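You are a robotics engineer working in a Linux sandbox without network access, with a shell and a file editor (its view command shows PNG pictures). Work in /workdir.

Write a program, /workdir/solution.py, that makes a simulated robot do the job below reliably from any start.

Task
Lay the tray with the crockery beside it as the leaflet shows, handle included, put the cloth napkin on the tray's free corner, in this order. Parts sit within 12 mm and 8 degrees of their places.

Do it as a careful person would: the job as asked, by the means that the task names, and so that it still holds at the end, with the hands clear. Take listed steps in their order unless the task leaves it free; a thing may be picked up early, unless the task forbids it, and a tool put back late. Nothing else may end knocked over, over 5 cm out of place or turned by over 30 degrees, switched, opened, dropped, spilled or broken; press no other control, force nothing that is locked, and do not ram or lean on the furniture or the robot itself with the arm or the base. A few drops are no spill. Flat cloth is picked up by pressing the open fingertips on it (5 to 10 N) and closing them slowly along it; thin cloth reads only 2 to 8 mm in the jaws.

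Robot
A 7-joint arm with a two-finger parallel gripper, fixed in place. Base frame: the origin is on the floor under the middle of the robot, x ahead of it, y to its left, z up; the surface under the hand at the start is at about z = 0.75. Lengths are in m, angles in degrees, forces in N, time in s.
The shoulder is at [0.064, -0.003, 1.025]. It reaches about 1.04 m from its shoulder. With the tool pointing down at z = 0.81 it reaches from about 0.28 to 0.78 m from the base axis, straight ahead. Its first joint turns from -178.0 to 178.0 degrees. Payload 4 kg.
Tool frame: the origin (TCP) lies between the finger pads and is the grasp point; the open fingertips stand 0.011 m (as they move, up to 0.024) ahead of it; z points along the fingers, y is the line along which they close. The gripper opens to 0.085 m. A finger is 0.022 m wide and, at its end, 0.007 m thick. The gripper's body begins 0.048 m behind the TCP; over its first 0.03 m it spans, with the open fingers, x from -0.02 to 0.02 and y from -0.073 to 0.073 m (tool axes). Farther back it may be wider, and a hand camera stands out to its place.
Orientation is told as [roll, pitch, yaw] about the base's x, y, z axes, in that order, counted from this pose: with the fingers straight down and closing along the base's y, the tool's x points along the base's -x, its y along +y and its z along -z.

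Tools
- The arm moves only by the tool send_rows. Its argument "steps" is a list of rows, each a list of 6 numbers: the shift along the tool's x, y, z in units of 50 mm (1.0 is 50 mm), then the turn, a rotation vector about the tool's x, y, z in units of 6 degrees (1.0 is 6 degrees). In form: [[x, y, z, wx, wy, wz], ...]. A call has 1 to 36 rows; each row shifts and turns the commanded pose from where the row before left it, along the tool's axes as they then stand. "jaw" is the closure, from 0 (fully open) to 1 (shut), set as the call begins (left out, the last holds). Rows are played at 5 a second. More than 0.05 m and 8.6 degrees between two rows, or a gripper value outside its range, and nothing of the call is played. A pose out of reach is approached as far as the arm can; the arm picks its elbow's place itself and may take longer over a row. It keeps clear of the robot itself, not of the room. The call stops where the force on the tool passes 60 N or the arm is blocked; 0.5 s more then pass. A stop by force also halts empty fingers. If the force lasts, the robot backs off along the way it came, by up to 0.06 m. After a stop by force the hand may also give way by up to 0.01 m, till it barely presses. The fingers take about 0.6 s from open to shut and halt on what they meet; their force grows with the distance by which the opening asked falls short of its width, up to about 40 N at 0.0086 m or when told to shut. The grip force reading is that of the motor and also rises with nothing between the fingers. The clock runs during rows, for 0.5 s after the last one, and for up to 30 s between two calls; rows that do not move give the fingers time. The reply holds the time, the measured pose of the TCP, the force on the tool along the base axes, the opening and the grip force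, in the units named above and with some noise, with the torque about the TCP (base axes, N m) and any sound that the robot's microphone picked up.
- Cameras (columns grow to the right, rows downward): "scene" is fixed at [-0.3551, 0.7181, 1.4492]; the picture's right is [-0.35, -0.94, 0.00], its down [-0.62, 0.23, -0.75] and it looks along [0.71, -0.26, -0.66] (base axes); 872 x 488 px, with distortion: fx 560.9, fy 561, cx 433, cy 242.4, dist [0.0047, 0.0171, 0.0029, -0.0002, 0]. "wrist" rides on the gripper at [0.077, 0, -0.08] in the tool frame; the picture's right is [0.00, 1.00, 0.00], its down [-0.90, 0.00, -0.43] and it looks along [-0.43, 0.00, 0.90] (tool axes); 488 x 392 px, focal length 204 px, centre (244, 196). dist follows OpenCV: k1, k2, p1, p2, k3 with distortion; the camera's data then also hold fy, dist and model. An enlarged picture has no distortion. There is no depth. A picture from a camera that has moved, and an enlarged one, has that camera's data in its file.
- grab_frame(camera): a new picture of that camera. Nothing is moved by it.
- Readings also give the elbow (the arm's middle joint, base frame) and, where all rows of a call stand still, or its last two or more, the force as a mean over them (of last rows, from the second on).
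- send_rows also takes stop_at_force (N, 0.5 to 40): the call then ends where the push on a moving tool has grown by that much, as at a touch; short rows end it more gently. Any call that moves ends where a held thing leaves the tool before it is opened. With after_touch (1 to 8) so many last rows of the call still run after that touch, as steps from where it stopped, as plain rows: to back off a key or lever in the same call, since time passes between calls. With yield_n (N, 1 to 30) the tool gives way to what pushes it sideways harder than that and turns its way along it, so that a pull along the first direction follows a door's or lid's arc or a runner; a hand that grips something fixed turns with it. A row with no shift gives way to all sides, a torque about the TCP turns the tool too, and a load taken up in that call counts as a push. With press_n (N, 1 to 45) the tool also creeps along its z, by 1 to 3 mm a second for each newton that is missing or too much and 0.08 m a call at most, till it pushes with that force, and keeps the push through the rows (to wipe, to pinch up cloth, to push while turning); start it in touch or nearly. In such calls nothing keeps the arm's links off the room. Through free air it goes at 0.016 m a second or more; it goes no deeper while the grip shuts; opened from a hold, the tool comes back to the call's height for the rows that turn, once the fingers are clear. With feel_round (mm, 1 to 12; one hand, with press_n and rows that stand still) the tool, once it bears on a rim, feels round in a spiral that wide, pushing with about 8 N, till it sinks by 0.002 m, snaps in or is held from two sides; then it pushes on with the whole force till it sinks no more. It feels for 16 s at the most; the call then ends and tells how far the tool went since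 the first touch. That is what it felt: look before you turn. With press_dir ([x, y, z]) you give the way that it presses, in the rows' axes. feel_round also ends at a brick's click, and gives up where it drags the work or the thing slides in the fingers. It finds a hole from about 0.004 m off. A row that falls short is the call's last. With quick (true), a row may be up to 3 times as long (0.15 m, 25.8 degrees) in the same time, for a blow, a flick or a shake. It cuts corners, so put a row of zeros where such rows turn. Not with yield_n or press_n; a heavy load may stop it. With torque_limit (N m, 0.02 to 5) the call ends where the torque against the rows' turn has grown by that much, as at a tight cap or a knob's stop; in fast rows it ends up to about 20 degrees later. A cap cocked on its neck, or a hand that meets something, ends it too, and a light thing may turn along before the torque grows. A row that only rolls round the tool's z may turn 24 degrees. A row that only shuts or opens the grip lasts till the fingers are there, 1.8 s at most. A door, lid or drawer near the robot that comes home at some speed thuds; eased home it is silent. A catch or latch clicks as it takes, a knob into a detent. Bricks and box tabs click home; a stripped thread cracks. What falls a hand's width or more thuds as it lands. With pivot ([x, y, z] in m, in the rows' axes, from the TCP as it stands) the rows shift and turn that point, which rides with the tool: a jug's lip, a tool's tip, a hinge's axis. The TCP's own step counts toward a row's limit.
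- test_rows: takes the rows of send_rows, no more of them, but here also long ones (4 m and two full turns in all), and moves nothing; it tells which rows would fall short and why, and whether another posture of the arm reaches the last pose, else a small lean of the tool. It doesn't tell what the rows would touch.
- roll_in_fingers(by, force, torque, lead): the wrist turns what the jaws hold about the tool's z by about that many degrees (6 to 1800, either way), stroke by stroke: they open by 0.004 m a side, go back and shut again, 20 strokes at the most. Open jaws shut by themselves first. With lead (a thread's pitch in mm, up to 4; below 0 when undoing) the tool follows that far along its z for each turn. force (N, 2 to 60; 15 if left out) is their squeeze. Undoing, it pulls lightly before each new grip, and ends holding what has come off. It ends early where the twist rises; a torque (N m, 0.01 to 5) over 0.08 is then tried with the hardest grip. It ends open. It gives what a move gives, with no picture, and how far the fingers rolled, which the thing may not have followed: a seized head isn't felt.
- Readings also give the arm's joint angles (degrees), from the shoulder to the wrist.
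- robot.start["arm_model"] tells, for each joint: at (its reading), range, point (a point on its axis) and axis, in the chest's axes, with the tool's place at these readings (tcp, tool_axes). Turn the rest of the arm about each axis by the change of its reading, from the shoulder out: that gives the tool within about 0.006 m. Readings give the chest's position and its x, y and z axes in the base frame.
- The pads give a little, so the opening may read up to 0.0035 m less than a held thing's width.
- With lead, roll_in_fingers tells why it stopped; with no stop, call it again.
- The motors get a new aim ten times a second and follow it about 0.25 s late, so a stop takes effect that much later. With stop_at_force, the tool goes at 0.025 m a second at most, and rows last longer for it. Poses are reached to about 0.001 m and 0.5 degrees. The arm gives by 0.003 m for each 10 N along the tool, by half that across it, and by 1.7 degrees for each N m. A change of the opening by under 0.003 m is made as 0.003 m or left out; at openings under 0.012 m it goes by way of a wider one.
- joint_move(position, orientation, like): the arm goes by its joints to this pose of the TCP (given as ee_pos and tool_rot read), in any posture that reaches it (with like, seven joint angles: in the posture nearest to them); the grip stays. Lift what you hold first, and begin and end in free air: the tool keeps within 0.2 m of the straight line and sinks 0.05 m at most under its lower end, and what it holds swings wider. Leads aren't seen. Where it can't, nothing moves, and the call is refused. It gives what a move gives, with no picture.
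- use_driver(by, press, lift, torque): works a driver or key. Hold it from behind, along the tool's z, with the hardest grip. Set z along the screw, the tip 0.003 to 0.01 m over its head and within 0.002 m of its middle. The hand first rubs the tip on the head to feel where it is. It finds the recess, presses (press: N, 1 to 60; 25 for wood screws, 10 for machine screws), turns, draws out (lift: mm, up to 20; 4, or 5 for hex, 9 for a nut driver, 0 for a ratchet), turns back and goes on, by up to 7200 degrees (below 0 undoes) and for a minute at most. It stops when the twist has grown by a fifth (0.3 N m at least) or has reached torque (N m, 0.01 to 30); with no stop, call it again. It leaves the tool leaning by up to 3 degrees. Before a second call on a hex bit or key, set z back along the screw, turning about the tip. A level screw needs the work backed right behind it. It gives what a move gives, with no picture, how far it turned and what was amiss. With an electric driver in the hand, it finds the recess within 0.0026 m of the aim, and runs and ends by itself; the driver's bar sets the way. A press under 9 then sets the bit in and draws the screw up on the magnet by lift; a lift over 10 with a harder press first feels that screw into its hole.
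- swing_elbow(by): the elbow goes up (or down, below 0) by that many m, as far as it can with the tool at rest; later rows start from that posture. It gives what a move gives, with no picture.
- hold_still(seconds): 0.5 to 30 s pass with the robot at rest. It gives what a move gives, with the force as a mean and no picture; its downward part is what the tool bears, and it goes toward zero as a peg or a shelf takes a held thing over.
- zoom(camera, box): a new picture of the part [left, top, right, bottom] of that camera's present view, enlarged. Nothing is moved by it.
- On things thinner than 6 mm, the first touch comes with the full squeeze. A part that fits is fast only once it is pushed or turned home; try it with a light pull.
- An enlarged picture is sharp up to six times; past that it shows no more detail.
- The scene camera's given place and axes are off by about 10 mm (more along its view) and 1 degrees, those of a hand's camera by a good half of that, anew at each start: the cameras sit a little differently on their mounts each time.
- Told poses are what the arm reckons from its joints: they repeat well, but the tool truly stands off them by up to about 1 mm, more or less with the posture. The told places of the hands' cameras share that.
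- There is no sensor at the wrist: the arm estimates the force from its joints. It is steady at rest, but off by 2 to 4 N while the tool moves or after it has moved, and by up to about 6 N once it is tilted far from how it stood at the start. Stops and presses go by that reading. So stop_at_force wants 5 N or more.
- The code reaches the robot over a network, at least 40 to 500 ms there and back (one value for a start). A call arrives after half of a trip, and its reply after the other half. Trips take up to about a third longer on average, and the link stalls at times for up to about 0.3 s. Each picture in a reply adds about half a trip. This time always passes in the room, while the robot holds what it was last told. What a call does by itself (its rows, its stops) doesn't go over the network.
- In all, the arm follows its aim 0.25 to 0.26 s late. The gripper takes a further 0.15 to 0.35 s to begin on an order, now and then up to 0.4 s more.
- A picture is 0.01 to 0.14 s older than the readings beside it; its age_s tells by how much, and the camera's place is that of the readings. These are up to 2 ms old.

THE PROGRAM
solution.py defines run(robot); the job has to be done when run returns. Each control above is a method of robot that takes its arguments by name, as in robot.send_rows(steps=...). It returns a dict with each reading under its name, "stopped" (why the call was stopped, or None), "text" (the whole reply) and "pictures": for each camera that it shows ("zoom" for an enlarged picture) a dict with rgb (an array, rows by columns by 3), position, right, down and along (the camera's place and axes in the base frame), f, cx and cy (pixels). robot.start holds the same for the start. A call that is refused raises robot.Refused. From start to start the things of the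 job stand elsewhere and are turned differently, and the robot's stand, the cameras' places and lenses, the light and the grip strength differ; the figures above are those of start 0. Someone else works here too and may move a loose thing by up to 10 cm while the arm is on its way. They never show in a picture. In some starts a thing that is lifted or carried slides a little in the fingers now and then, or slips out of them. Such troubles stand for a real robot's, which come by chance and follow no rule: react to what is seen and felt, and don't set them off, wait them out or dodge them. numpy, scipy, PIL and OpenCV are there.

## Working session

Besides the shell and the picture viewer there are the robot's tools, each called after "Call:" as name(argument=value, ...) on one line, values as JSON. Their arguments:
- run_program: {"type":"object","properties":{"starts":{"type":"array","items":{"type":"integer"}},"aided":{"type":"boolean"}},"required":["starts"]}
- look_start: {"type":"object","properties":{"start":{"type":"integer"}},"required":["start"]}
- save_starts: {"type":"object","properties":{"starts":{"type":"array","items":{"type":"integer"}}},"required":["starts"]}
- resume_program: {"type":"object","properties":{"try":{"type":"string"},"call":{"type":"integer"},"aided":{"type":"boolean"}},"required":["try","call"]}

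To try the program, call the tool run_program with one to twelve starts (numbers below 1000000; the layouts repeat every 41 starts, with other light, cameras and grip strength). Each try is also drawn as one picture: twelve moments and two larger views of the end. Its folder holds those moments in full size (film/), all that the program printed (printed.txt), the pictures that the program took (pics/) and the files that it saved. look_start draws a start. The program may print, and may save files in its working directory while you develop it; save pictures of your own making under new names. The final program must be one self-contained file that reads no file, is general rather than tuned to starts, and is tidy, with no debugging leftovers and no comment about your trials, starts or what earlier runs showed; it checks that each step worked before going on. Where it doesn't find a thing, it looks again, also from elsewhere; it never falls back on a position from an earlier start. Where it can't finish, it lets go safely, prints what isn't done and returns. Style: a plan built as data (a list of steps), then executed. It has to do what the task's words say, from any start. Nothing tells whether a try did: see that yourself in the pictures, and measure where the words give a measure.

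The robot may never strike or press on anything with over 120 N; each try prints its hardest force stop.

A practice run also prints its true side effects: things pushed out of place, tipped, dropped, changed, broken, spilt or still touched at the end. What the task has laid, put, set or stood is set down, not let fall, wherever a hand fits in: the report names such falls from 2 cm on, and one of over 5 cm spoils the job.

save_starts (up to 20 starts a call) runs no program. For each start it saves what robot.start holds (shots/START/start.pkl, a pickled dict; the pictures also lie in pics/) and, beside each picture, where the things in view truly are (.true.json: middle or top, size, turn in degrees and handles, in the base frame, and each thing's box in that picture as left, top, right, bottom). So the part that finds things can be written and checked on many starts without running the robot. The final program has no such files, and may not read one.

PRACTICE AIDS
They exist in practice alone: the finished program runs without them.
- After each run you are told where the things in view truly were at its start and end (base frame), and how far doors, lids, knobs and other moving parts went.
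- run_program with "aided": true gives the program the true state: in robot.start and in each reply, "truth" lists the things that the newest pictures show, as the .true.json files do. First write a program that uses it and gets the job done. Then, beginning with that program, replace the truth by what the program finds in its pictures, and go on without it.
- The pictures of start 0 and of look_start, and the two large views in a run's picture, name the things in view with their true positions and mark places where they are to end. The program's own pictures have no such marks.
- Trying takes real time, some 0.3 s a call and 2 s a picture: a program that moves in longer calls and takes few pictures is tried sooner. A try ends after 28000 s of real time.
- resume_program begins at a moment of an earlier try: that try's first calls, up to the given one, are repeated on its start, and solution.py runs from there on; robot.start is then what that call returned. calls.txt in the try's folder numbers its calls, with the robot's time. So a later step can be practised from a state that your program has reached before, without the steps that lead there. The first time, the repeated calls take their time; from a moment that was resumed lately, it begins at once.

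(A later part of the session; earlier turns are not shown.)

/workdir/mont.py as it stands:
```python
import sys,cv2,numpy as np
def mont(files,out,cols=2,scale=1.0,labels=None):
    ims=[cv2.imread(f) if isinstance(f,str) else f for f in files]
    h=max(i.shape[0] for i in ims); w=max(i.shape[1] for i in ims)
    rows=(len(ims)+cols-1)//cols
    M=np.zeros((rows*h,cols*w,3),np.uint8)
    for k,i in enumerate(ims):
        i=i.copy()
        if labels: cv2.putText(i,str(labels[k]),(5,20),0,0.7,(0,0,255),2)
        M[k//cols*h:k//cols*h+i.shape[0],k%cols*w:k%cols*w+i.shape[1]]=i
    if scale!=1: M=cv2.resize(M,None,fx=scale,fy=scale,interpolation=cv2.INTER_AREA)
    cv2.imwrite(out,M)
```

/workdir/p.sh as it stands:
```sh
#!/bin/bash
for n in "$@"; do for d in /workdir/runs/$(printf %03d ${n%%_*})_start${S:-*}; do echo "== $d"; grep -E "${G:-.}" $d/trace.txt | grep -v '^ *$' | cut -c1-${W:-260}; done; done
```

```bash
cd /workdir && cat src/c_eyes.py src/d_eyes.py src/x_nap.py
```

```text
# ------------------------------------------------------------------------ pictures

def reseated(place, axes, by):
    """A camera's place and axes after a shift and a turn in its own axes."""
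    return place + axes @ by[:3], axes @ cv2.Rodrigues(by[3:])[0]


class Picture:
    """A picture with its camera; what the hand's spheres hide counts as not seen."""

    def __init__(self, data, hand=(), seat=np.zeros(6)):
        self.source = data, hand
        axes = np.c_[data["right"], data["down"], data["along"]]
        self.place, self.axes = reseated(np.array(data["position"]), axes, seat)
        self.focal = np.array([data["f"], data.get("fy", data["f"])])
        self.centre = np.array([data["cx"], data["cy"]]) - 0.5
        self.dist = data.get("dist")
        self.logs = np.log(cv2.GaussianBlur(np.float32(data["rgb"]), (0, 0), 0.6) + 10)
        pixels = np.indices(self.logs.shape[:2])[::-1].transpose(1, 2, 0)
        rays = np.dstack([(pixels - self.centre) / self.focal, np.ones(pixels.shape[:2])])
        rays /= norm(rays, axis=-1, keepdims=True)
        for *middle, radius in hand:
            middle = (middle - self.place) @ self.axes
            tangent = middle @ middle - (radius + 0.003) ** 2
            if tangent > 0 and middle[2] > 0:
                self.logs[rays @ middle > np.sqrt(tangent)] = np.nan

    def project(self, points):
        q = (points - self.place) @ self.axes
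        flat = q[..., :2] / np.where(q[..., 2:] > 0.01, q[..., 2:], np.nan)
        if self.dist is not None:
            k1, k2, p1, p2, k3 = self.dist
            r2 = np.sum(flat ** 2, axis=-1, keepdims=True)
            skew = 2 * flat @ np.array([[p2], [p1]])
            flat = flat * (1 + r2 * (k1 + r2 * (k2 + r2 * k3)) + skew) + r2 * (p2, p1)
            flat = np.where(r2 < 2, flat, np.nan)
        return self.centre + self.focal * flat

    def shade(self, tint, points):
        """The tint's value at the points, NaN where they are not seen."""
        pixels = np.nan_to_num(self.project(points), nan=-9.0)
        return map_coordinates(self.logs @ np.float32(tint), [pixels[..., 1], pixels[..., 0]],
                               order=1, cval=np.nan)

    def grain(self, point):
        """The length that a pixel spans at the point."""
        return norm(point - self.place) / self.focal[0]


# ------------------------------------------------------------------------ outlines

# Weights of log red, green and blue, in which shadows hardly show.
BROWN, PALE, TEAL, WHITE, DARK = (1, -1, 0), (-1, 0, 1), (-1, 1, 0), (-0.5, 0, 1), (-0.5, -0.5, 0)


class Outline:
    """A level line round a thing, across which a tint rises inwards by the contrast or more.

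    The doubt is how much a fall in its place counts against a match.
    """

    def __init__(self, corners, height, tint, contrast, count=60, doubt=1.0):
        run = np.r_[0, np.cumsum(norm(np.diff(corners, axis=0), axis=1))]
        marks = np.linspace(0, run[-1], count + 1)
        ends = np.stack([np.interp(marks, run, axis) for axis in corners.T], axis=1)
        self.points = (ends[1:] + ends[:-1]) / 2 + UP * height
        self.normals = heading(bearing(np.diff(ends, axis=0)) - 90)
        self.height, self.tint, self.contrast, self.doubt = height, tint, contrast, doubt


def rounded(half, corner):
    way = heading(np.arange(0.5, 361))
    return np.sign(way) * (np.r_[np.broadcast_to(half, 2), 0] - corner) + corner * way


def circle(radius):
    return rounded(radius, radius)


def spouted(radius, spout):
    way = np.arange(-180.0, 181)
    return heading(way) * (radius + spout * np.exp(-(way[:, None] / 19) ** 2))


def open_box(half, start, end):
    """Three sides of a box that is open at x = start."""
    return np.array([(start, -half, 0), (end, -half, 0), (end, half, 0), (start, half, 0)])


OUTLINES = {
    "tray": Outline(rounded(TRAY_HALF, TRAY_CORNER), 0.014, BROWN, 0.2, 120),
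    "leaflet": Outline(open_box(LEAFLET_HALF, -0.02, 0) @ spin(-90).T, 0.001, WHITE, 0.25),
    "saucer": Outline(circle(0.079), 0.022, WHITE, 0.3),
    "cup": Outline(circle(0.0525), 0.0677, WHITE, 0.3),
    "creamer": Outline(circle(0.0197), 0.0545, PALE, 0.3, 36),
    "sugar pot": Outline(circle(0.0225), 0.042, TEAL, 0.3, 36),
    "napkin": Outline(rounded(0.056, 0.003), 0.005, WHITE, 0.3),
}
# White on white, the rim is a bright band; sunlight wipes out one of its edges or the other.
CUP_OVER_SAUCER = Outline(np.vstack([circle(0.0523), circle(0.048)[::-1]]), 0.0677, (2, -1, 0), 0.08,
                          120, 0.0)
CUP_HANDLE = Outline(open_box(0.0103, 0.057, 0.0755), 0.057, DARK, 0.4, 24)
CREAMER_RIM = Outline(spouted(0.0197, 0.0042), 0.0545, PALE, 0.3, 120)
RUMPLED_NAPKINS = [Outline(rounded(half, 0.01), 0.008, WHITE, 0.3) for half in
                   itertools.combinations_with_replacement((0.054, 0.044, 0.034, 0.024), 2)][1:-1]


def mean_shade(pictures, tint, points):
    views = np.array([picture.shade(tint, points) for picture in pictures])
    seen = np.isfinite(views).sum(axis=0)
    return np.float32(np.nansum(views, axis=0) / np.where(seen, seen, np.nan))


def sweep(pictures, outline, around, half, turns=(0,), cell=0.002, barred=None):
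    """The spot within half of around at which the outline shows best, and how well, up to 1."""
    border = int(norm(outline.points[:, :2], axis=1).max() / cell) + 4
    nx, ny = (np.broadcast_to(half, 2) / cell).astype(int)
    x, y = np.mgrid[-nx - border:nx + border + 1, -ny - border:ny + border + 1] * cell
    grid = around.at(np.dstack([x, y, np.full_like(x, outline.height)]))
    plan = mean_shade(pictures, outline.tint, grid) / outline.contrast
    middles = grid[border:-border, border:-border] - UP * outline.height
    allowed = True if barred is None else ~barred(middles)

    def shifted(by):
        i, j = border + np.rint(by[:2] / cell).astype(int)
        return plan[i:i + 2 * nx + 1, j:j + 2 * ny + 1]

    best = (around, 0.0)
    for turn in turns:
        total, count = np.zeros((2, *middles.shape[:2]), np.float32)
        for point, normal in zip(outline.points @ spin(turn).T, outline.normals @ spin(turn).T):
            step = shifted(point - 1.6 * cell * normal) - shifted(point + 1.6 * cell * normal)
            known = np.isfinite(step)
            total += np.where(known, np.clip(step, -outline.doubt, 1), 0)
            count += known
        score = allowed * total / np.maximum(count, 0.75 * len(outline.points))
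        peak = np.unravel_index(np.argmax(score + 0.2 * cv2.blur(score, (3, 3))), score.shape)
        if score[peak] > best[1]:
            best = (Spot(middles[peak], around.yaw + turn), float(score[peak]))
    return best


def sweep_all(pictures, outlines, *where, **how):
    """The spot, the score and the outline of the best match among several outlines."""
    matches = [(*sweep(pictures, outline, *where, **how), outline) for outline in outlines]
    return max(matches, key=lambda match: match[1])


def trace(picture, outline, spot, reach):
    """How far outwards of each of the outline's points its edge lies; NaN for no edge.

    The second answer tells which points are in view.
    """
    pace = picture.grain(spot.p) / 2
    count = int(reach / pace) + 2
    offsets = np.arange(-count - 3, count + 4) * pace
    lines = outline.points[:, None] + outline.normals[:, None] * offsets[:, None]
    profile = picture.shade(outline.tint, spot.at(lines))
    in_view = np.isfinite(profile[:, count - 1:count + 8]).all(axis=1)
    steps = np.nan_to_num(profile[:, :-6] - profile[:, 6:])
    peak = 1 + np.argmax(steps[:, 1:-1], axis=1)
    before, at, after = (steps[np.arange(len(steps)), peak + k] for k in (-1, 0, 1))
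    edge = in_view & (at > outline.contrast / 2) & (at > before) & (at > after)
    fraction = (before - after) / np.minimum(2 * (before + after - 2 * at), -1e-9)
    return np.where(edge, (peak + fraction - count) * pace, np.nan), in_view


def settle(pictures, outline, spot, turning=False, slack=0.001):
    """Fit the outline to its edges near the spot; also tells what share of it was found."""
    slopes = np.c_[outline.normals[:, :2], np.cross(outline.points, outline.normals)[:, 2] * turning,
                   np.ones(len(outline.points))]
    slopes = np.tile(slopes, (len(pictures), 1))
    damping = np.diag([0.05, 0.05, 1e-7, 0.05])
    for reach in (0.005, 0.003, 0.002):
        traces = [trace(picture, outline, spot, reach + slack) for picture in pictures]
        offsets, in_view = (np.concatenate(part) for part in zip(*traces))
        found = np.isfinite(offsets)
        offsets, weights = np.nan_to_num(offsets), found * 1.0
        for _ in range(6):
            change = np.linalg.solve(slopes.T * weights @ slopes + damping,
                                     slopes.T * weights @ offsets)
            misfit = np.abs(offsets - slopes @ change)
            weights = found / (1 + (2 * misfit / slack) ** 2)
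        spot = Spot(spot.at((*change[:2], 0)), spot.yaw + np.degrees(change[2]))
    share = np.sum(found & (misfit < slack)) / max(in_view.sum(), len(outline.points) / 2)
    return spot, share * (abs(change[3]) < 0.002 + slack)


def calibrate(pictures, things, seat):
    """The hand camera's seat with which the things' edges agree best in all the pictures."""
    sightings = []
    for picture, (k, (name, spot)) in itertools.product(pictures, enumerate(things.items())):
        outline, turning = OUTLINES[name], name == "tray"
        spot, _ = sweep([picture], outline, spot, 0.02)
        spot, share = settle([picture], outline, spot, turning, 0.002)
        if share > 0.7:
            offsets, _ = trace(picture, outline, spot, 0.002)
            found = np.isfinite(offsets)
            edges = spot.at(outline.points + outline.normals * offsets[:, None])[found]
            sightings.append((picture, k, name, found, (edges - picture.place) @ picture.axes))

    def misfits(guess):
        parts = [(seat + guess[:6]) / (4, 4, 4, 6, 6, 6), guess[6:] / 100]
        for picture, k, name, found, rays in sightings:
            outline, (x, y, turn) = OUTLINES[name], guess[6:].reshape(-1, 3)[k]
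            spot = Spot(things[name].at((x, y, 0)), things[name].yaw + np.degrees(turn))
            place, axes = reseated(picture.place, picture.axes, guess[:6])
            rays = rays @ axes.T
            edges = spot.local(place + rays * (TABLE + outline.height - place[2]) / rays[:, 2:])
            parts.append(np.sum((edges - outline.points[found]) * outline.normals[found], axis=1))
        return np.concatenate(parts)

    start = np.zeros(6 + 3 * len(things))
    return seat + least_squares(misfits, start, loss="soft_l1", f_scale=0.0007, x_scale=0.003).x[:6]


# ------------------------------------------------------------------------ the eyes

def shapes(name):
    """All the outlines that a thing may show."""
    return [OUTLINES[name], *{"cup": [CUP_OVER_SAUCER], "napkin": RUMPLED_NAPKINS}.get(name, [])]


class Eyes:
    """Takes the pictures, and keeps the spots of the things that they showed."""

    def __init__(self, robot, arm):
        self.robot, self.arm = robot, arm
        self.seat = np.zeros(6)
        self.things = {}

    def hand(self):
        return self.arm.pose.put(hand_spheres(self.arm.width))

    def scene(self):
        return Picture(self.robot.grab_frame(camera="scene")["pictures"]["scene"])

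    def wide(self):
        data = self.robot.grab_frame(camera="wrist")["pictures"]["wrist"]
        return Picture(data, self.hand(), self.seat)

    def enlarged(self, wide, middle, radius):
        pixels = wide.project(middle + circle(radius))
        size = wide.logs.shape[1::-1]
        box = np.clip([np.nanmin(pixels, axis=0), np.nanmax(pixels, axis=0)], 0, size)
        reply = self.robot.zoom(camera="wrist", box=box.astype(int).ravel().tolist())
        return Picture(reply["pictures"]["zoom"], self.hand(), self.seat)

    def find_tray(self, pictures):
        """Search all within reach for the tray; its y axis points away from the robot."""
        spot, score = sweep(pictures, OUTLINES["tray"], Spot(UP * TABLE), 0.95, range(0, 180, 4), 0.007)
        if score < 0.7:
            return False
        facing = bearing(spot.p) - 90
        self.things["tray"] = Spot(spot.p, facing + wrap(spot.yaw - facing, 180))
        return True

    def follow_tray(self, pictures, slack=0.005):
        """Note where the tray stands now, if enough of it shows and it has moved."""
        outline, old = OUTLINES["tray"], self.things["tray"]
        spot, score = sweep(pictures, outline, old, 0.12, range(-16, 17, 2), 0.004)
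        if score < 0.6:
            return False
        spot, share = settle(pictures, outline, spot, True, 0.0015)
        if share > 0.6 and (apart(spot.p, old.p) > slack or abs(spot.yaw - old.yaw) > 400 * slack):
            self.things["tray"] = spot
        return True

    def find_leaflet(self, pictures):
        tray = self.things["tray"]
        spot, score = sweep(pictures, OUTLINES["leaflet"], Spot(tray.at((0, 0.22, 0)), tray.yaw),
                            (0.25, 0.12), range(-20, 21), 0.003)
        if score > 0.6:
            self.things["leaflet"] = spot
        return score > 0.6

    def learn_seat(self, pictures, names):
        """Correct the hand camera's seat by these things; the pictures come back corrected."""
        marks = {name: self.things[name] for name in names if name in self.things}
        self.seat = calibrate(pictures, marks, self.seat)
        return [Picture(*picture.source, self.seat) for picture in pictures]

    def standing(self, name, spot):
        """The spot, at the height of what it stands on."""
        height = TABLE + TRAY_FLOOR * self.on_tray(spot.p)
        if name == "cup" and self.over_saucer(spot.p):
            height = self.things["saucer"].p[2] + WELL
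        return Spot(np.r_[spot.p[:2], height], spot.yaw)

    def on_tray(self, point):
        return box_distance(self.things["tray"].local(point), TRAY_HALF) < 0

    def over_saucer(self, point):
        return "saucer" in self.things and apart(point, self.things["saucer"].p) < 0.06

    def search(self, pictures, name, near=None, least=0.7):
        """The rough spot of a loose thing, anywhere or near a point; None if it does not show."""
        def barred(points):
            x, y, _ = np.moveaxis(self.things["leaflet"].local(points), -1, 0)
            taken = (y > 0) & (np.abs(x) < LEAFLET_HALF + y)
            for other in SIZES.keys() & self.things.keys() - {name}:
                if {name, other} != {"cup", "saucer"}:
                    taken |= apart(points, self.things[other].p) < SIZES[other][0]
            if name in POTS:
                # The two are of a size; only the sugar pot is teal.
                teal = np.float32(mean_shade(pictures, TEAL, points + UP * 0.042) > 0.33)
                taken |= (cv2.blur(teal, (9, 9)) > 0.5) != (name == "sugar pot")
            return taken

        tray = self.things["tray"]
        middle, half = (tray.at((0, -0.07, 0.002)), (0.52, 0.3)) if near is None else (near, 0.12)
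        turns, cell = (range(-45, 45, 5), 0.003) if name == "napkin" else ((0,), 0.002)
        spot, score = sweep(pictures, OUTLINES[name], Spot(middle, tray.yaw), half, turns, cell, barred)
        if name == "cup" and score > least:
            spot, _ = sweep(pictures, CUP_HANDLE, spot, 0, range(0, 360, 3))
        elif name == "cup" and "saucer" in self.things:
            well = Spot(self.things["saucer"].p + UP * WELL)
            spot, _ = sweep(pictures, CUP_OVER_SAUCER, well, 0.04, cell=0.0015)
            spot, score = sweep(pictures, CUP_HANDLE, spot, 0.003, range(0, 360, 3), 0.0015)
        elif name == "napkin" and score <= least and near is None and name in self.things:
            spot, score, _ = sweep_all(pictures, RUMPLED_NAPKINS, self.things[name], 0.12,
                                       range(0, 180, 10), 0.004, barred)
        return self.standing(name, spot) if score > least else None

    def watch(self, picture):
        """Note where the tray and the things beside it stand now, if they have plainly moved."""
        self.follow_tray([picture])
        for name in LOOSE:
            old = self.things.get(name)
            if old is not None and not self.on_tray(old.p):
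                spot = self.search([picture], name, old.p, 0.92)
                if spot is not None and apart(spot.p, old.p) > 0.02:
                    self.things[name] = spot

    def measure(self, wide, name, rough):
        """A thing's exact spot from an enlarged picture; None if it does not show there."""
        radius, height = SIZES.get(name, (0.08, 0.0))
        picture = [self.enlarged(wide, rough.p + UP * height, radius * 1.25 + 0.022)]
        if name == "napkin":
            spot, _, outline = sweep_all(picture, shapes(name), rough, 0.006, cell=0.003)
            spot, share = settle(picture, outline, spot, True, 0.005)
        elif name == "creamer":
            spot, _ = settle(picture, OUTLINES[name], rough)
            spot, _ = sweep(picture, CREAMER_RIM, spot, 0.001, range(0, 360, 3), 0.0004)
            spot, share = settle(picture, CREAMER_RIM, spot, True, 0.0007)
        elif name == "cup":
            rim = CUP_OVER_SAUCER if self.over_saucer(rough.p) else OUTLINES[name]
            spot, share = settle(picture, rim, sweep(picture, rim, rough, 0.006, cell=0.001)[0])
            spot, score = sweep(picture, CUP_HANDLE, spot, 0, np.arange(0, 360, 0.5), 0.0007)
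            share = min(share + 0.25, score)
        else:
            spot, share = settle(picture, OUTLINES[name], rough)
        return self.standing(name, spot) if share > 0.55 else None

    def still_there(self, name):
        """Whether a new picture shows the thing where it was measured."""
        known = self.things[name]
        spot, score, _ = sweep_all([self.wide()], shapes(name), known, 0.015, cell=0.0015)
        return score > 0.4 and apart(spot.p, known.p) < (0.006 if name in POTS else 0.009)

def _exp(robot):
    job = Job(robot); arm, eyes = job.arm, job.eyes
    T = true_spots(robot.T)
    if 'tray' not in T or 'napkin' not in T:
        arm.swing(pose_to_view(arm, np.array([0.42, 0.42, TABLE]), 0.42)); eyes.wide(); T = true_spots(robot.T)
    else:
        arm.swing(pose_to_view(arm, T['napkin'].p, 0.3))
    job.things.update(T)
    nap, tray = T['napkin'], T['tray']
    target = tray.at((0.082, -0.034, TRAY_FLOOR))
    def state(tag, scene=False):
        robot.tag = tag
        w = eyes.wide()
        t = robot.T['napkin']; c = tray.local(np.array(t['centre'])) - (0.082, -0.034, 0)
        robot.say('STATE', tag, (c * 1000).round(0), 'open', t['lies_open'], 'top', t['top_z'], 'w', arm.width, 'g', arm.reading['grip_force'], 'z %.4f' % arm.pose.p[2])
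        if scene:
            S = Picture(robot.start['pictures']['scene']); u = S.project(arm.pose.p - UP * 0.03)
            robot.zoom(camera='scene', box=[int(u[0] - 70), int(u[1] - 50), int(u[0] + 70), int(u[1] + 50)])
        return w
    variant(job, nap, tray, target, state)
    job.look_down(target, 0.25); w = state('end'); eyes.enlarged(w, target, 0.11)
    t = robot.T['napkin']
    print('END', ((tray.local(np.array(t['centre'])) - (0.082, -0.034, 0)) * 1000).round(0), t['lies_open'], t['top_z'], 'own', ((tray.local(np.array(t['own_corners']))[:, :2] - (0.082, -0.034)) * 1000).round(0).tolist())
_run = _exp

def basic(opening, way=0, release=(), lift=0.066, press=4, pick_press=7):
    def variant(job, nap, tray, target, state):
        arm = job.arm
        pose = arm.untwisted(with_tips_at(nap.p + UP * 0.002, nap.yaw + way, np.zeros(3), opening))
        if abs(arm.twist(pose)) > 100: pose = arm.untwisted(Pose(pose.p, pose.yaw + 180))
        job.travel(pose.shifted(UP * 0.02), opening)
        arm.go(pose.shifted(-UP * 0.004), step=0.005, stop_at_force=5)
        arm.stay(press_n=pick_press)
        for o in np.arange(opening - 0.015, 0.008, -0.015).tolist() + [0.0]:
            arm.stay(2, opening=o, press_n=pick_press)
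        state('pinched')
        here = arm.pose
        arm.go(here.shifted(UP * lift), step=0.01)
        place = here.carried(nap.p, target, wrap(tray.yaw - nap.yaw, 90))
        arm.go(place.shifted(UP * lift), step=0.016)
        state('hangs')
        arm.go(place.shifted(-UP * 0.003), step=0.004, stop_at_force=6)
        state('down')
        for o in release:
            arm.stay(3, opening=o, **({'press_n': press} if press else {}))
            state('open %.3f' % o)
        arm.go(arm.pose.shifted(UP * 0.03), step=0.01)
    return variant
```

```bash
cd /workdir && S=8 W=200 G="." ./p.sh 20 | sed -n 1,200p | cut -c1-200 | grep -v "^WATCH" | sed -n 18,90p; cat per.py data.py v.py vn.py
```

```text
FIND napkin [0.2613, 0.394, 0.75] -46.4 err 1.1 mm 0.7 deg off 143.9 mm 0.0 deg tray [0.3447, 0.5531, 0.75] -44.1 err 1.9 mm -0.1 deg
14 find creamer t=35 n=10 [0.0205, 0.5818, 0.9092] F [2.2, 0.3, -1.1] w 0.0852 g 0.1 q [76, 42, -31, 77, 25, 59, -18]  
MEASURE ok
FIND creamer [0.0139, 0.645, 0.75] 139.8 err 0.1 mm 1.8 deg off 426.9 mm -3.9 deg tray [0.3447, 0.5531, 0.75] -44.1 err 1.9 mm -0.1 deg
17 find cup t=38 n=4 [0.126, 0.6674, 0.9695] F [1.4, 0.3, -0.5] w 0.0852 g 0.0 q [74, 50, -28, 46, 23, 78, -10]  
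MEASURE ok
FIND cup [0.1325, 0.7315, 0.75] 175.4 err 0.3 mm 0.4 deg off 545.3 mm 120.5 deg tray [0.3447, 0.5531, 0.75] -44.1 err 1.9 mm -0.1 deg
20 find saucer t=44 n=14 [0.501, 0.3439, 0.9704] F [0.8, 2.1, -1.1] w 0.0852 g 0.1 q [25, 33, -20, 77, 12, 63, -9]  
MEASURE ok
FIND saucer [0.5513, 0.3844, 0.75] -44.1 err 0.5 mm -0.0 deg off 324.0 mm 0.0 deg tray [0.3447, 0.5531, 0.75] -44.1 err 1.9 mm -0.1 deg
24 pick saucer t=47 n=8 [0.6052, 0.2919, 0.8928] F [0.7, 1.3, -1.5] w 0.02 g 0.0 q [-6, 71, -39, 45, -16, 86, 19]  
25 pick saucer t=50 n=5 [0.6054, 0.291, 0.796] F [2.4, -1.3, -0.8] w 0.02 g 0.0 q [-5, 80, -37, 44, -14, 81, 25]  
STILL_THERE ('saucer', np.True_)
27 pick saucer t=52 n=7 [0.5923, 0.3138, 0.7785] F [2.8, 0.8, -1.4] w 0.02 g 0.0 q [-4, 80, -37, 47, -15, 77, 25]  
28 pick saucer t=54 n=4 [0.5923, 0.3137, 0.7807] F [0.8, 0.0, 0.2] w 0.006 g 34.9 q [-4, 81, -37, 47, -15, 78, 25]  
PICK ('saucer', True, 'lean', [-28.0, 48.0, 0.0], 'cost 0.0')
29 carry saucer t=57 n=7 [0.5923, 0.3132, 0.84] F [1.0, -0.1, -3.7] w 0.0 g 28.3 q [-4, 74, -37, 49, -16, 79, 21] STOP stopped in row 7: the held thing left the tool; the commande 
     true saucer [0.551, 0.385, 0.763] -> [0.555, 0.379, 0.761] yaw -46.0 -> -47.0 tilt 0 @ carry saucer
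30 let_go saucer t=59 n=4 [0.5923, 0.3132, 0.8399] F [1.2, -0.4, -3.4] w 0.02 g 0.0 q [-4, 74, -37, 49, -16, 79, 21]  
31 let_go saucer t=60 n=3 [0.6052, 0.2912, 0.8572] F [2.2, 0.2, -3.8] w 0.02 g 0.0 q [-5, 74, -37, 45, -16, 84, 21]  
CARRY ('saucer', False, 'turn 0', 'lift 0.062')
32 find saucer t=61 n=2 [0.6047, 0.2914, 0.8897] F [1.4, -0.4, -2.4] w 0.02 g 0.1 q [-5, 71, -37, 45, -16, 86, 19]  
33 find saucer t=64 n=8 [0.5114, 0.3241, 0.9711] F [2.6, 0.2, -1.9] w 0.0852 g 0.2 q [23, 32, -19, 78, 12, 62, -8]  
MEASURE ok
FIND saucer [0.5556, 0.3789, 0.75] -44.1 err 0.6 mm -0.0 deg off 330.8 mm 0.0 deg tray [0.3447, 0.5531, 0.75] -44.1 err 1.9 mm -0.1 deg
37 pick saucer t=68 n=8 [0.6096, 0.2865, 0.8906] F [1.0, 2.1, -0.8] w 0.0204 g 0.1 q [-5, 72, -36, 43, -18, 88, 19]  
38 pick saucer t=69 n=5 [0.6079, 0.2866, 0.7948] F [3.0, 2.2, -1.2] w 0.0204 g 0.0 q [-5, 80, -35, 43, -16, 83, 25]  
STILL_THERE ('saucer', np.True_)
40 pick saucer t=72 n=6 [0.5971, 0.3066, 0.7796] F [2.9, 0.7, -2.5] w 0.0204 g 0.2 q [-4, 80, -35, 46, -16, 78, 26]  
41 pick saucer t=74 n=4 [0.5971, 0.3069, 0.7809] F [3.0, -0.6, 0.3] w 0.0056 g 34.4 q [-4, 80, -35, 46, -17, 79, 27]  
PICK ('saucer', True, 'lean', [-28.0, 48.0, 0.0], 'cost 0.0')
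42 carry saucer t=76 n=7 [0.596, 0.3089, 0.8407] F [2.1, 2.5, -5.0] w 0.0036 g 32.7 q [-4, 74, -35, 48, -17, 80, 22]  
     true saucer [0.555, 0.379, 0.762] -> [0.556, 0.378, 0.807] yaw -47.0 -> -46.0 tilt 14 @ carry saucer
43 carry saucer t=79 n=22 [0.4722, 0.4126, 0.8416] F [2.8, 0.0, -1.4] w 0.0 g 26.5 q [-1, 66, -41, 77, -21, 54, 22] STOP stopped in row 11: the held thing left the tool; the command 
     true saucer [0.556, 0.378, 0.807] -> [0.449, 0.472, 0.773] yaw -46.0 -> -37.0 tilt 14 @ carry saucer
44 let_go saucer t=81 n=4 [0.4718, 0.4125, 0.8415] F [2.8, -0.4, -1.2] w 0.02 g 0.1 q [-1, 66, -41, 77, -21, 54, 22]  
45 let_go saucer t=82 n=4 [0.4844, 0.3907, 0.8583] F [2.2, -0.1, -1.9] w 0.02 g 0.1 q [-3, 65, -41, 76, -21, 58, 22]  
CARRY ('saucer', False, 'turn 0', 'lift 0.062')
46 find saucer t=84 n=2 [0.485, 0.3916, 0.8897] F [1.5, 0.1, -3.5] w 0.02 g 0.1 q [-3, 62, -41, 75, -22, 60, 20]  
47 find saucer t=87 n=10 [0.4018, 0.4112, 0.971] F [1.8, -0.8, -1.1] w 0.0852 g 0.1 q [37, 30, -21, 82, 12, 61, -9]  
MEASURE ok
FIND saucer [0.4517, 0.471, 0.754] -44.1 err 2.9 mm -0.0 deg off 192.2 mm 0.0 deg tray [0.3447, 0.5531, 0.75] -44.1 err 1.9 mm -0.1 deg
51 pick saucer t=92 n=10 [0.5047, 0.3789, 0.8888] F [1.8, 1.0, 0.1] w 0.0196 g 0.0 q [-3, 63, -39, 71, -22, 64, 21]  
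52 pick saucer t=94 n=5 [0.5051, 0.3774, 0.8005] F [-0.2, -1.1, 0.0] w 0.0196 g 0.2 q [-2, 71, -38, 71, -21, 59, 27]  
STILL_THERE ('saucer', False)
PICK ('saucer', False, 'lean', [-28.0, 48.0, 0.0], 'cost 0.0')
54 find saucer t=96 n=3 [0.5046, 0.3781, 0.8909] F [2.4, 0.2, -2.2] w 0.0196 g 0.0 q [-3, 62, -39, 71, -22, 64, 21]  
55 find saucer t=99 n=10 [0.4109, 0.4207, 0.9691] F [2.2, 1.1, -0.5] w 0.0852 g 0.0 q [38, 32, -19, 80, 12, 62, -9]  
MEASURE ok
FIND saucer [0.4515, 0.4706, 0.754] -44.1 err 2.8 mm -0.0 deg off 192.2 mm 0.0 deg tray [0.3447, 0.5531, 0.75] -44.1 err 1.9 mm -0.1 deg
59 pick saucer t=104 n=10 [0.5055, 0.3784, 0.8909] F [2.2, 0.3, -0.6] w 0.0204 g 0.1 q [-3, 63, -38, 71, -23, 65, 22]  
60 pick saucer t=106 n=5 [0.5054, 0.3772, 0.7993] F [2.8, -0.5, -1.1] w 0.0204 g 0.0 q [-2, 71, -38, 71, -20, 59, 26]  
STILL_THERE ('saucer', False)
PICK ('saucer', False, 'lean', [-28.0, 48.0, 0.0], 'cost 0.0')
62 find saucer t=108 n=4 [0.5045, 0.3775, 0.8911] F [-0.1, -0.1, -0.9] w 0.0204 g 0.1 q [-3, 62, -39, 71, -22, 64, 21]  
63 find saucer t=112 n=10 [0.4103, 0.4207, 0.9687] F [1.7, 1.2, -1.0] w 0.0848 g 0.0 q [38, 31, -19, 80, 12, 61, -9]  
MEASURE ok
FIND saucer [0.4516, 0.4705, 0.754] -44.1 err 3.0 mm -0.0 deg off 192.3 mm 0.0 deg tray [0.3447, 0.5531, 0.75] -44.1 err 1.9 mm -0.1 deg
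67 pick saucer t=116 n=10 [0.5051, 0.3778, 0.8908] F [0.8, -0.2, -0.1] w 0.0204 g 0.0 q [-2, 62, -38, 71, -23, 65, 21]  
68 pick saucer t=118 n=5 [0.5054, 0.3774, 0.7999] F [1.4, -0.9, -1.3] w 0.0204 g 0.0 q [-2, 71, -37, 71, -21, 59, 27]  
STILL_THERE ('saucer', False)
PICK ('saucer', False, 'lean', [-28.0, 48.0, 0.0], 'cost 0.0')
70 find saucer t=120 n=4 [0.5053, 0.3767, 0.891] F [2.2, 0.4, -0.4] w 0.0204 g 0.1 q [-2, 62, -38, 71, -23, 65, 21]  
71 find saucer t=122 n=10 [0.4107, 0.4198, 0.9694] F [2.6, -0.7, -2.6] w 0.0852 g 0.1 q [38, 31, -18, 80, 11, 61, -8]  
MEASURE ok
FIND saucer [0.4513, 0.4706, 0.754] -44.1 err 2.7 mm -0.0 deg off 192.1 mm 0.0 deg tray [0.3447, 0.5531, 0.75] -44.1 err 1.9 mm -0.1 deg
75 pick saucer t=127 n=10 [0.5045, 0.3778, 0.8902] F [2.7, 1.9, -1.3] w 0.0196 g 0.0 q [-2, 62, -38, 71, -24, 65, 22]  
76 pick saucer t=128 n=5 [0.5048, 0.3779, 0.8] F [3.0, 0.7, -0.2] w 0.0196 g 0.0 q [-2, 71, -37, 72, -21, 59, 27]  
STILL_THERE ('saucer', False)
PICK ('saucer', False, 'lean', [-28.0, 48.0, 0.0], 'cost 0.0')
78 find saucer t=130 n=3 [0.5057, 0.3779, 0.8901] F [1.1, -0.5, -2.4] w 0.0196 g 0.0 q [-2, 62, -38, 72, -23, 64, 21]  
79 find saucer t=133 n=10 [0.4096, 0.4197, 0.9706] F [1.7, 0.6, -2.3] w 0.0852 g 0.0 q [38, 31, -18, 80, 11, 62, -8]  
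MEASURE ok
import numpy as np,cv2,time,pickle,sys
src=''.join(open('/workdir/src/'+f).read() for f in ('a_head.py','b_motion.py','c_eyes.py','d_eyes.py'))
z=open('/workdir/src/z_dev.py').read()
src+=z[:z.index('class Proxy')]
exec(src)
import data
from mont import mont
def pic(p,mount=None):
    hand=()
    if p['cam']=='wrist': hand=Pose.read(p['reading'],0).put(hand_spheres(p['reading']['gripper_width']))
    P=Picture(p,hand,np.zeros(6) if mount is None else mount); P.rgb=p['rgb']
    return P
def draw(P,items,im=None):
    if im is None:
        im=np.ascontiguousarray(P.rgb[...,::-1]).copy(); m=np.isnan(P.logs[...,0]); im[m]=im[m]//2+np.uint8([0,60,0])
    for o,s in items:
        for u in P.project(s.at(o.points)):
            if np.isfinite(u).all() and abs(u).max()<3000: cv2.circle(im,tuple(np.rint(u).astype(int).tolist()),1,(0,0,255),-1)
    return im
def err(s,t,per=360): return '%5.1f %5.1f %5.1f'%(*((s.p-t.p)[:2]*1000),wrap(s.yaw-t.yaw,per))
import glob,pickle,cv2,numpy as np
def runs(pat=('013','014')):
    out=[]
    for p in pat: out+=sorted(glob.glob(f'/workdir/runs/{p}_start*'),key=lambda s:int(s.split('start')[-1]))
    return out
def load(d):
    L=pickle.load(open(d+'/log.pkl','rb'))
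    for p in L: p['rgb']=cv2.imdecode(p.pop('png'),1)
    return L
import sys,pickle,glob,cv2,numpy as np
from mont import mont
def rundir(n):
    n=str(n)
    if ':' in n:
        a,b=n.split(':'); return glob.glob('/workdir/runs/%03d_start%s'%(int(a),b))[0]
    return glob.glob('/workdir/runs/%03d_*'%int(n))[0]
def load(n):
    L=pickle.load(open(rundir(n)+'/log.pkl','rb'))
    for p in L: p['rgb']=cv2.imdecode(p.pop('png'),1)
    return L
if __name__=='__main__':
    L=load(sys.argv[1])
    idx=eval(sys.argv[4]) if len(sys.argv)>4 else range(2,len(L))
    mont([L[i]['rgb'][...,::-1] for i in idx],'tmp/a.png',cols=int(sys.argv[2]),scale=float(sys.argv[3]),labels=[f"{i} {L[i]['tag']}" for i in idx])
    print(len(L))
import sys,v
from mont import mont
ims=[];labs=[]
for a in sys.argv[2:]:
    L=v.load(a); k=[i for i,p in enumerate(L) if p['tag']=='pick napkin'][0]
    idx=[i for i,p in enumerate(L) if i>k and p['tag']=='find napkin']
    z=[i for i in idx if L[i]['zoom']] or idx
    for i in z[:int(sys.argv[1])]: ims.append(L[i]['rgb'][...,::-1]); labs.append(f'{a} {i}')
mont(ims,'tmp/a.png',cols=4,scale=0.9,labels=labs)
```

```bash
cd /workdir && for d in runs/01[3-7]_* runs/020_*; do echo "$d: $(grep -E '^[0-9]+ (pick|carry) saucer' $d/trace.txt | sed -E 's/.* (pick|carry) saucer.* w ([0-9.]+) g ([0-9.]+).*/\1 \2 \3/' | awk '$3>10{printf "%s:%s/%s ", substr($1,1,1),$2,$3}') $(grep -E 'true saucer.*carry' $d/trace.txt | sed -E 's/.*tilt ([0-9]+).*/\1/' | tr '\n' ' ')"; done; ls runs | tail -30; cat runs/020_start8/printed.txt | tail -5
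```

```text
runs/013_start1:  
runs/013_start2:  
runs/013_start3:  
runs/013_start4:  
runs/013_start5:  
runs/013_start6:  
runs/014_start10:  
runs/014_start11:  
runs/014_start12:  
runs/014_start13:  
runs/014_start14:  
runs/014_start15:  
runs/014_start16:  
runs/014_start17:  
runs/014_start22:  
runs/014_start7:  
runs/014_start8:  
runs/014_start9:  
runs/015_start13: p:0.0065/21.4 c:0.004/18.4 c:0.004/18.9 p:0.006/21.4 c:0.004/18.7 c:0.004/18.4  15 16 15 14 
runs/015_start15: p:0.0061/38.2 c:0.0042/35.6 c:0.0042/35.6  14 13 
runs/016_start13:  
runs/016_start15: p:0.0061/38.3 c:0.0042/35.8 c:0.0042/36.2  14 13 
runs/017_start1: p:0.0051/38.8 c:0.0035/37.2 c:0.0035/37.8  14 13 
runs/017_start13: p:0.0065/21.2 c:0.004/19.3 c:0.0043/19.4  14 14 
runs/017_start3: p:0.0059/38.6 c:0.0043/37.3 c:0.0043/37.5  14 13 
runs/017_start8: p:0.0056/34.8 c:0.0036/32.4 c:0.0036/32.8  14 13 
runs/020_start14: p:0.0065/36.8 c:0.0043/33.9 c:0.0043/33.9  14 13 
runs/020_start22: p:0.0054/39.1 c:0.0037/37.4 c:0.0037/37.7  14 13 
runs/020_start28: p:0.0057/32.2 c:0.0035/30.2 c:0.0035/30.7  14 13 
runs/020_start40: p:0.0056/40.2 c:0.0039/37.2 c:0.0039/37.9  14 13 
runs/020_start8: p:0.006/34.9 c:0.0/28.3 p:0.0056/34.4 c:0.0036/32.7 c:0.0/26.5  0 14 14 
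runs/020_start9: p:0.006/28.1 c:0.0039/26.2 c:0.0039/25.2  14 14 
014_start12
014_start13
014_start14
014_start15
014_start16
014_start17
014_start22
014_start7
014_start8
014_start9
015_start13
015_start15
016_start13
016_start15
017_start1
017_start13
017_start3
017_start8
018_start1
018_start8
019_start13
019_start22
019_start3
019_start5
020_start14
020_start22
020_start28
020_start40
020_start8
020_start9
Stopped: the saucer is not in its place.
Not done: lay saucer; lay cup; lay creamer; lay sugar pot; check saucer, cup, creamer, sugar pot; lay napkin; check saucer, cup, creamer, sugar pot; withdraw handgrep: runs/013_start1/trace.txt: No such file or directory
grep: runs/013_start1/trace.txt: No such file or directory
grep: runs/013_start2/trace.txt: No such file or directory
grep: runs/013_start2/trace.txt: No such file or directory
grep: runs/013_start3/trace.txt: No such file or directory
grep: runs/013_start3/trace.txt: No such file or directory
grep: runs/013_start4/trace.txt: No such file or directory
grep: runs/013_start4/trace.txt: No such file or directory
grep: runs/013_start5/trace.txt: No such file or directory
grep: runs/013_start5/trace.txt: No such file or directory
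grep: runs/013_start6/trace.txt: No such file or directory
grep: runs/013_start6/trace.txt: No such file or directory
grep: runs/014_start10/trace.txt: No such file or directory
grep: runs/014_start10/trace.txt: No such file or directory
grep: runs/014_start11/trace.txt: No such file or directory
grep: runs/014_start11/trace.txt: No such file or directory
grep: runs/014_start12/trace.txt: No such file or directory
grep: runs/014_start12/trace.txt: No such file or directory
grep: runs/014_start13/trace.txt: No such file or directory
grep: runs/014_start13/trace.txt: No such file or directory
grep: runs/014_start14/trace.txt: No such file or directory
grep: runs/014_start14/trace.txt: No such file or directory
grep: runs/014_start15/trace.txt: No such file or directory
grep: runs/014_start15/trace.txt: No such file or directory
grep: runs/014_start16/trace.txt: No such file or directory
grep: runs/014_start16/trace.txt: No such file or directory
grep: runs/014_start17/trace.txt: No such file or directory
grep: runs/014_start17/trace.txt: No such file or directory
grep: runs/014_start22/trace.txt: No such file or directory
grep: runs/014_start22/trace.txt: No such file or directory
grep: runs/014_start7/trace.txt: No such file or directory
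grep: runs/014_start7/trace.txt: No such file or directory
grep: runs/014_start8/trace.txt: No such file or directory
grep: runs/014_start8/trace.txt: No such file or directory
grep: runs/014_start9/trace.txt: No such file or directory
grep: runs/014_start9/trace.txt: No such file or directory
```

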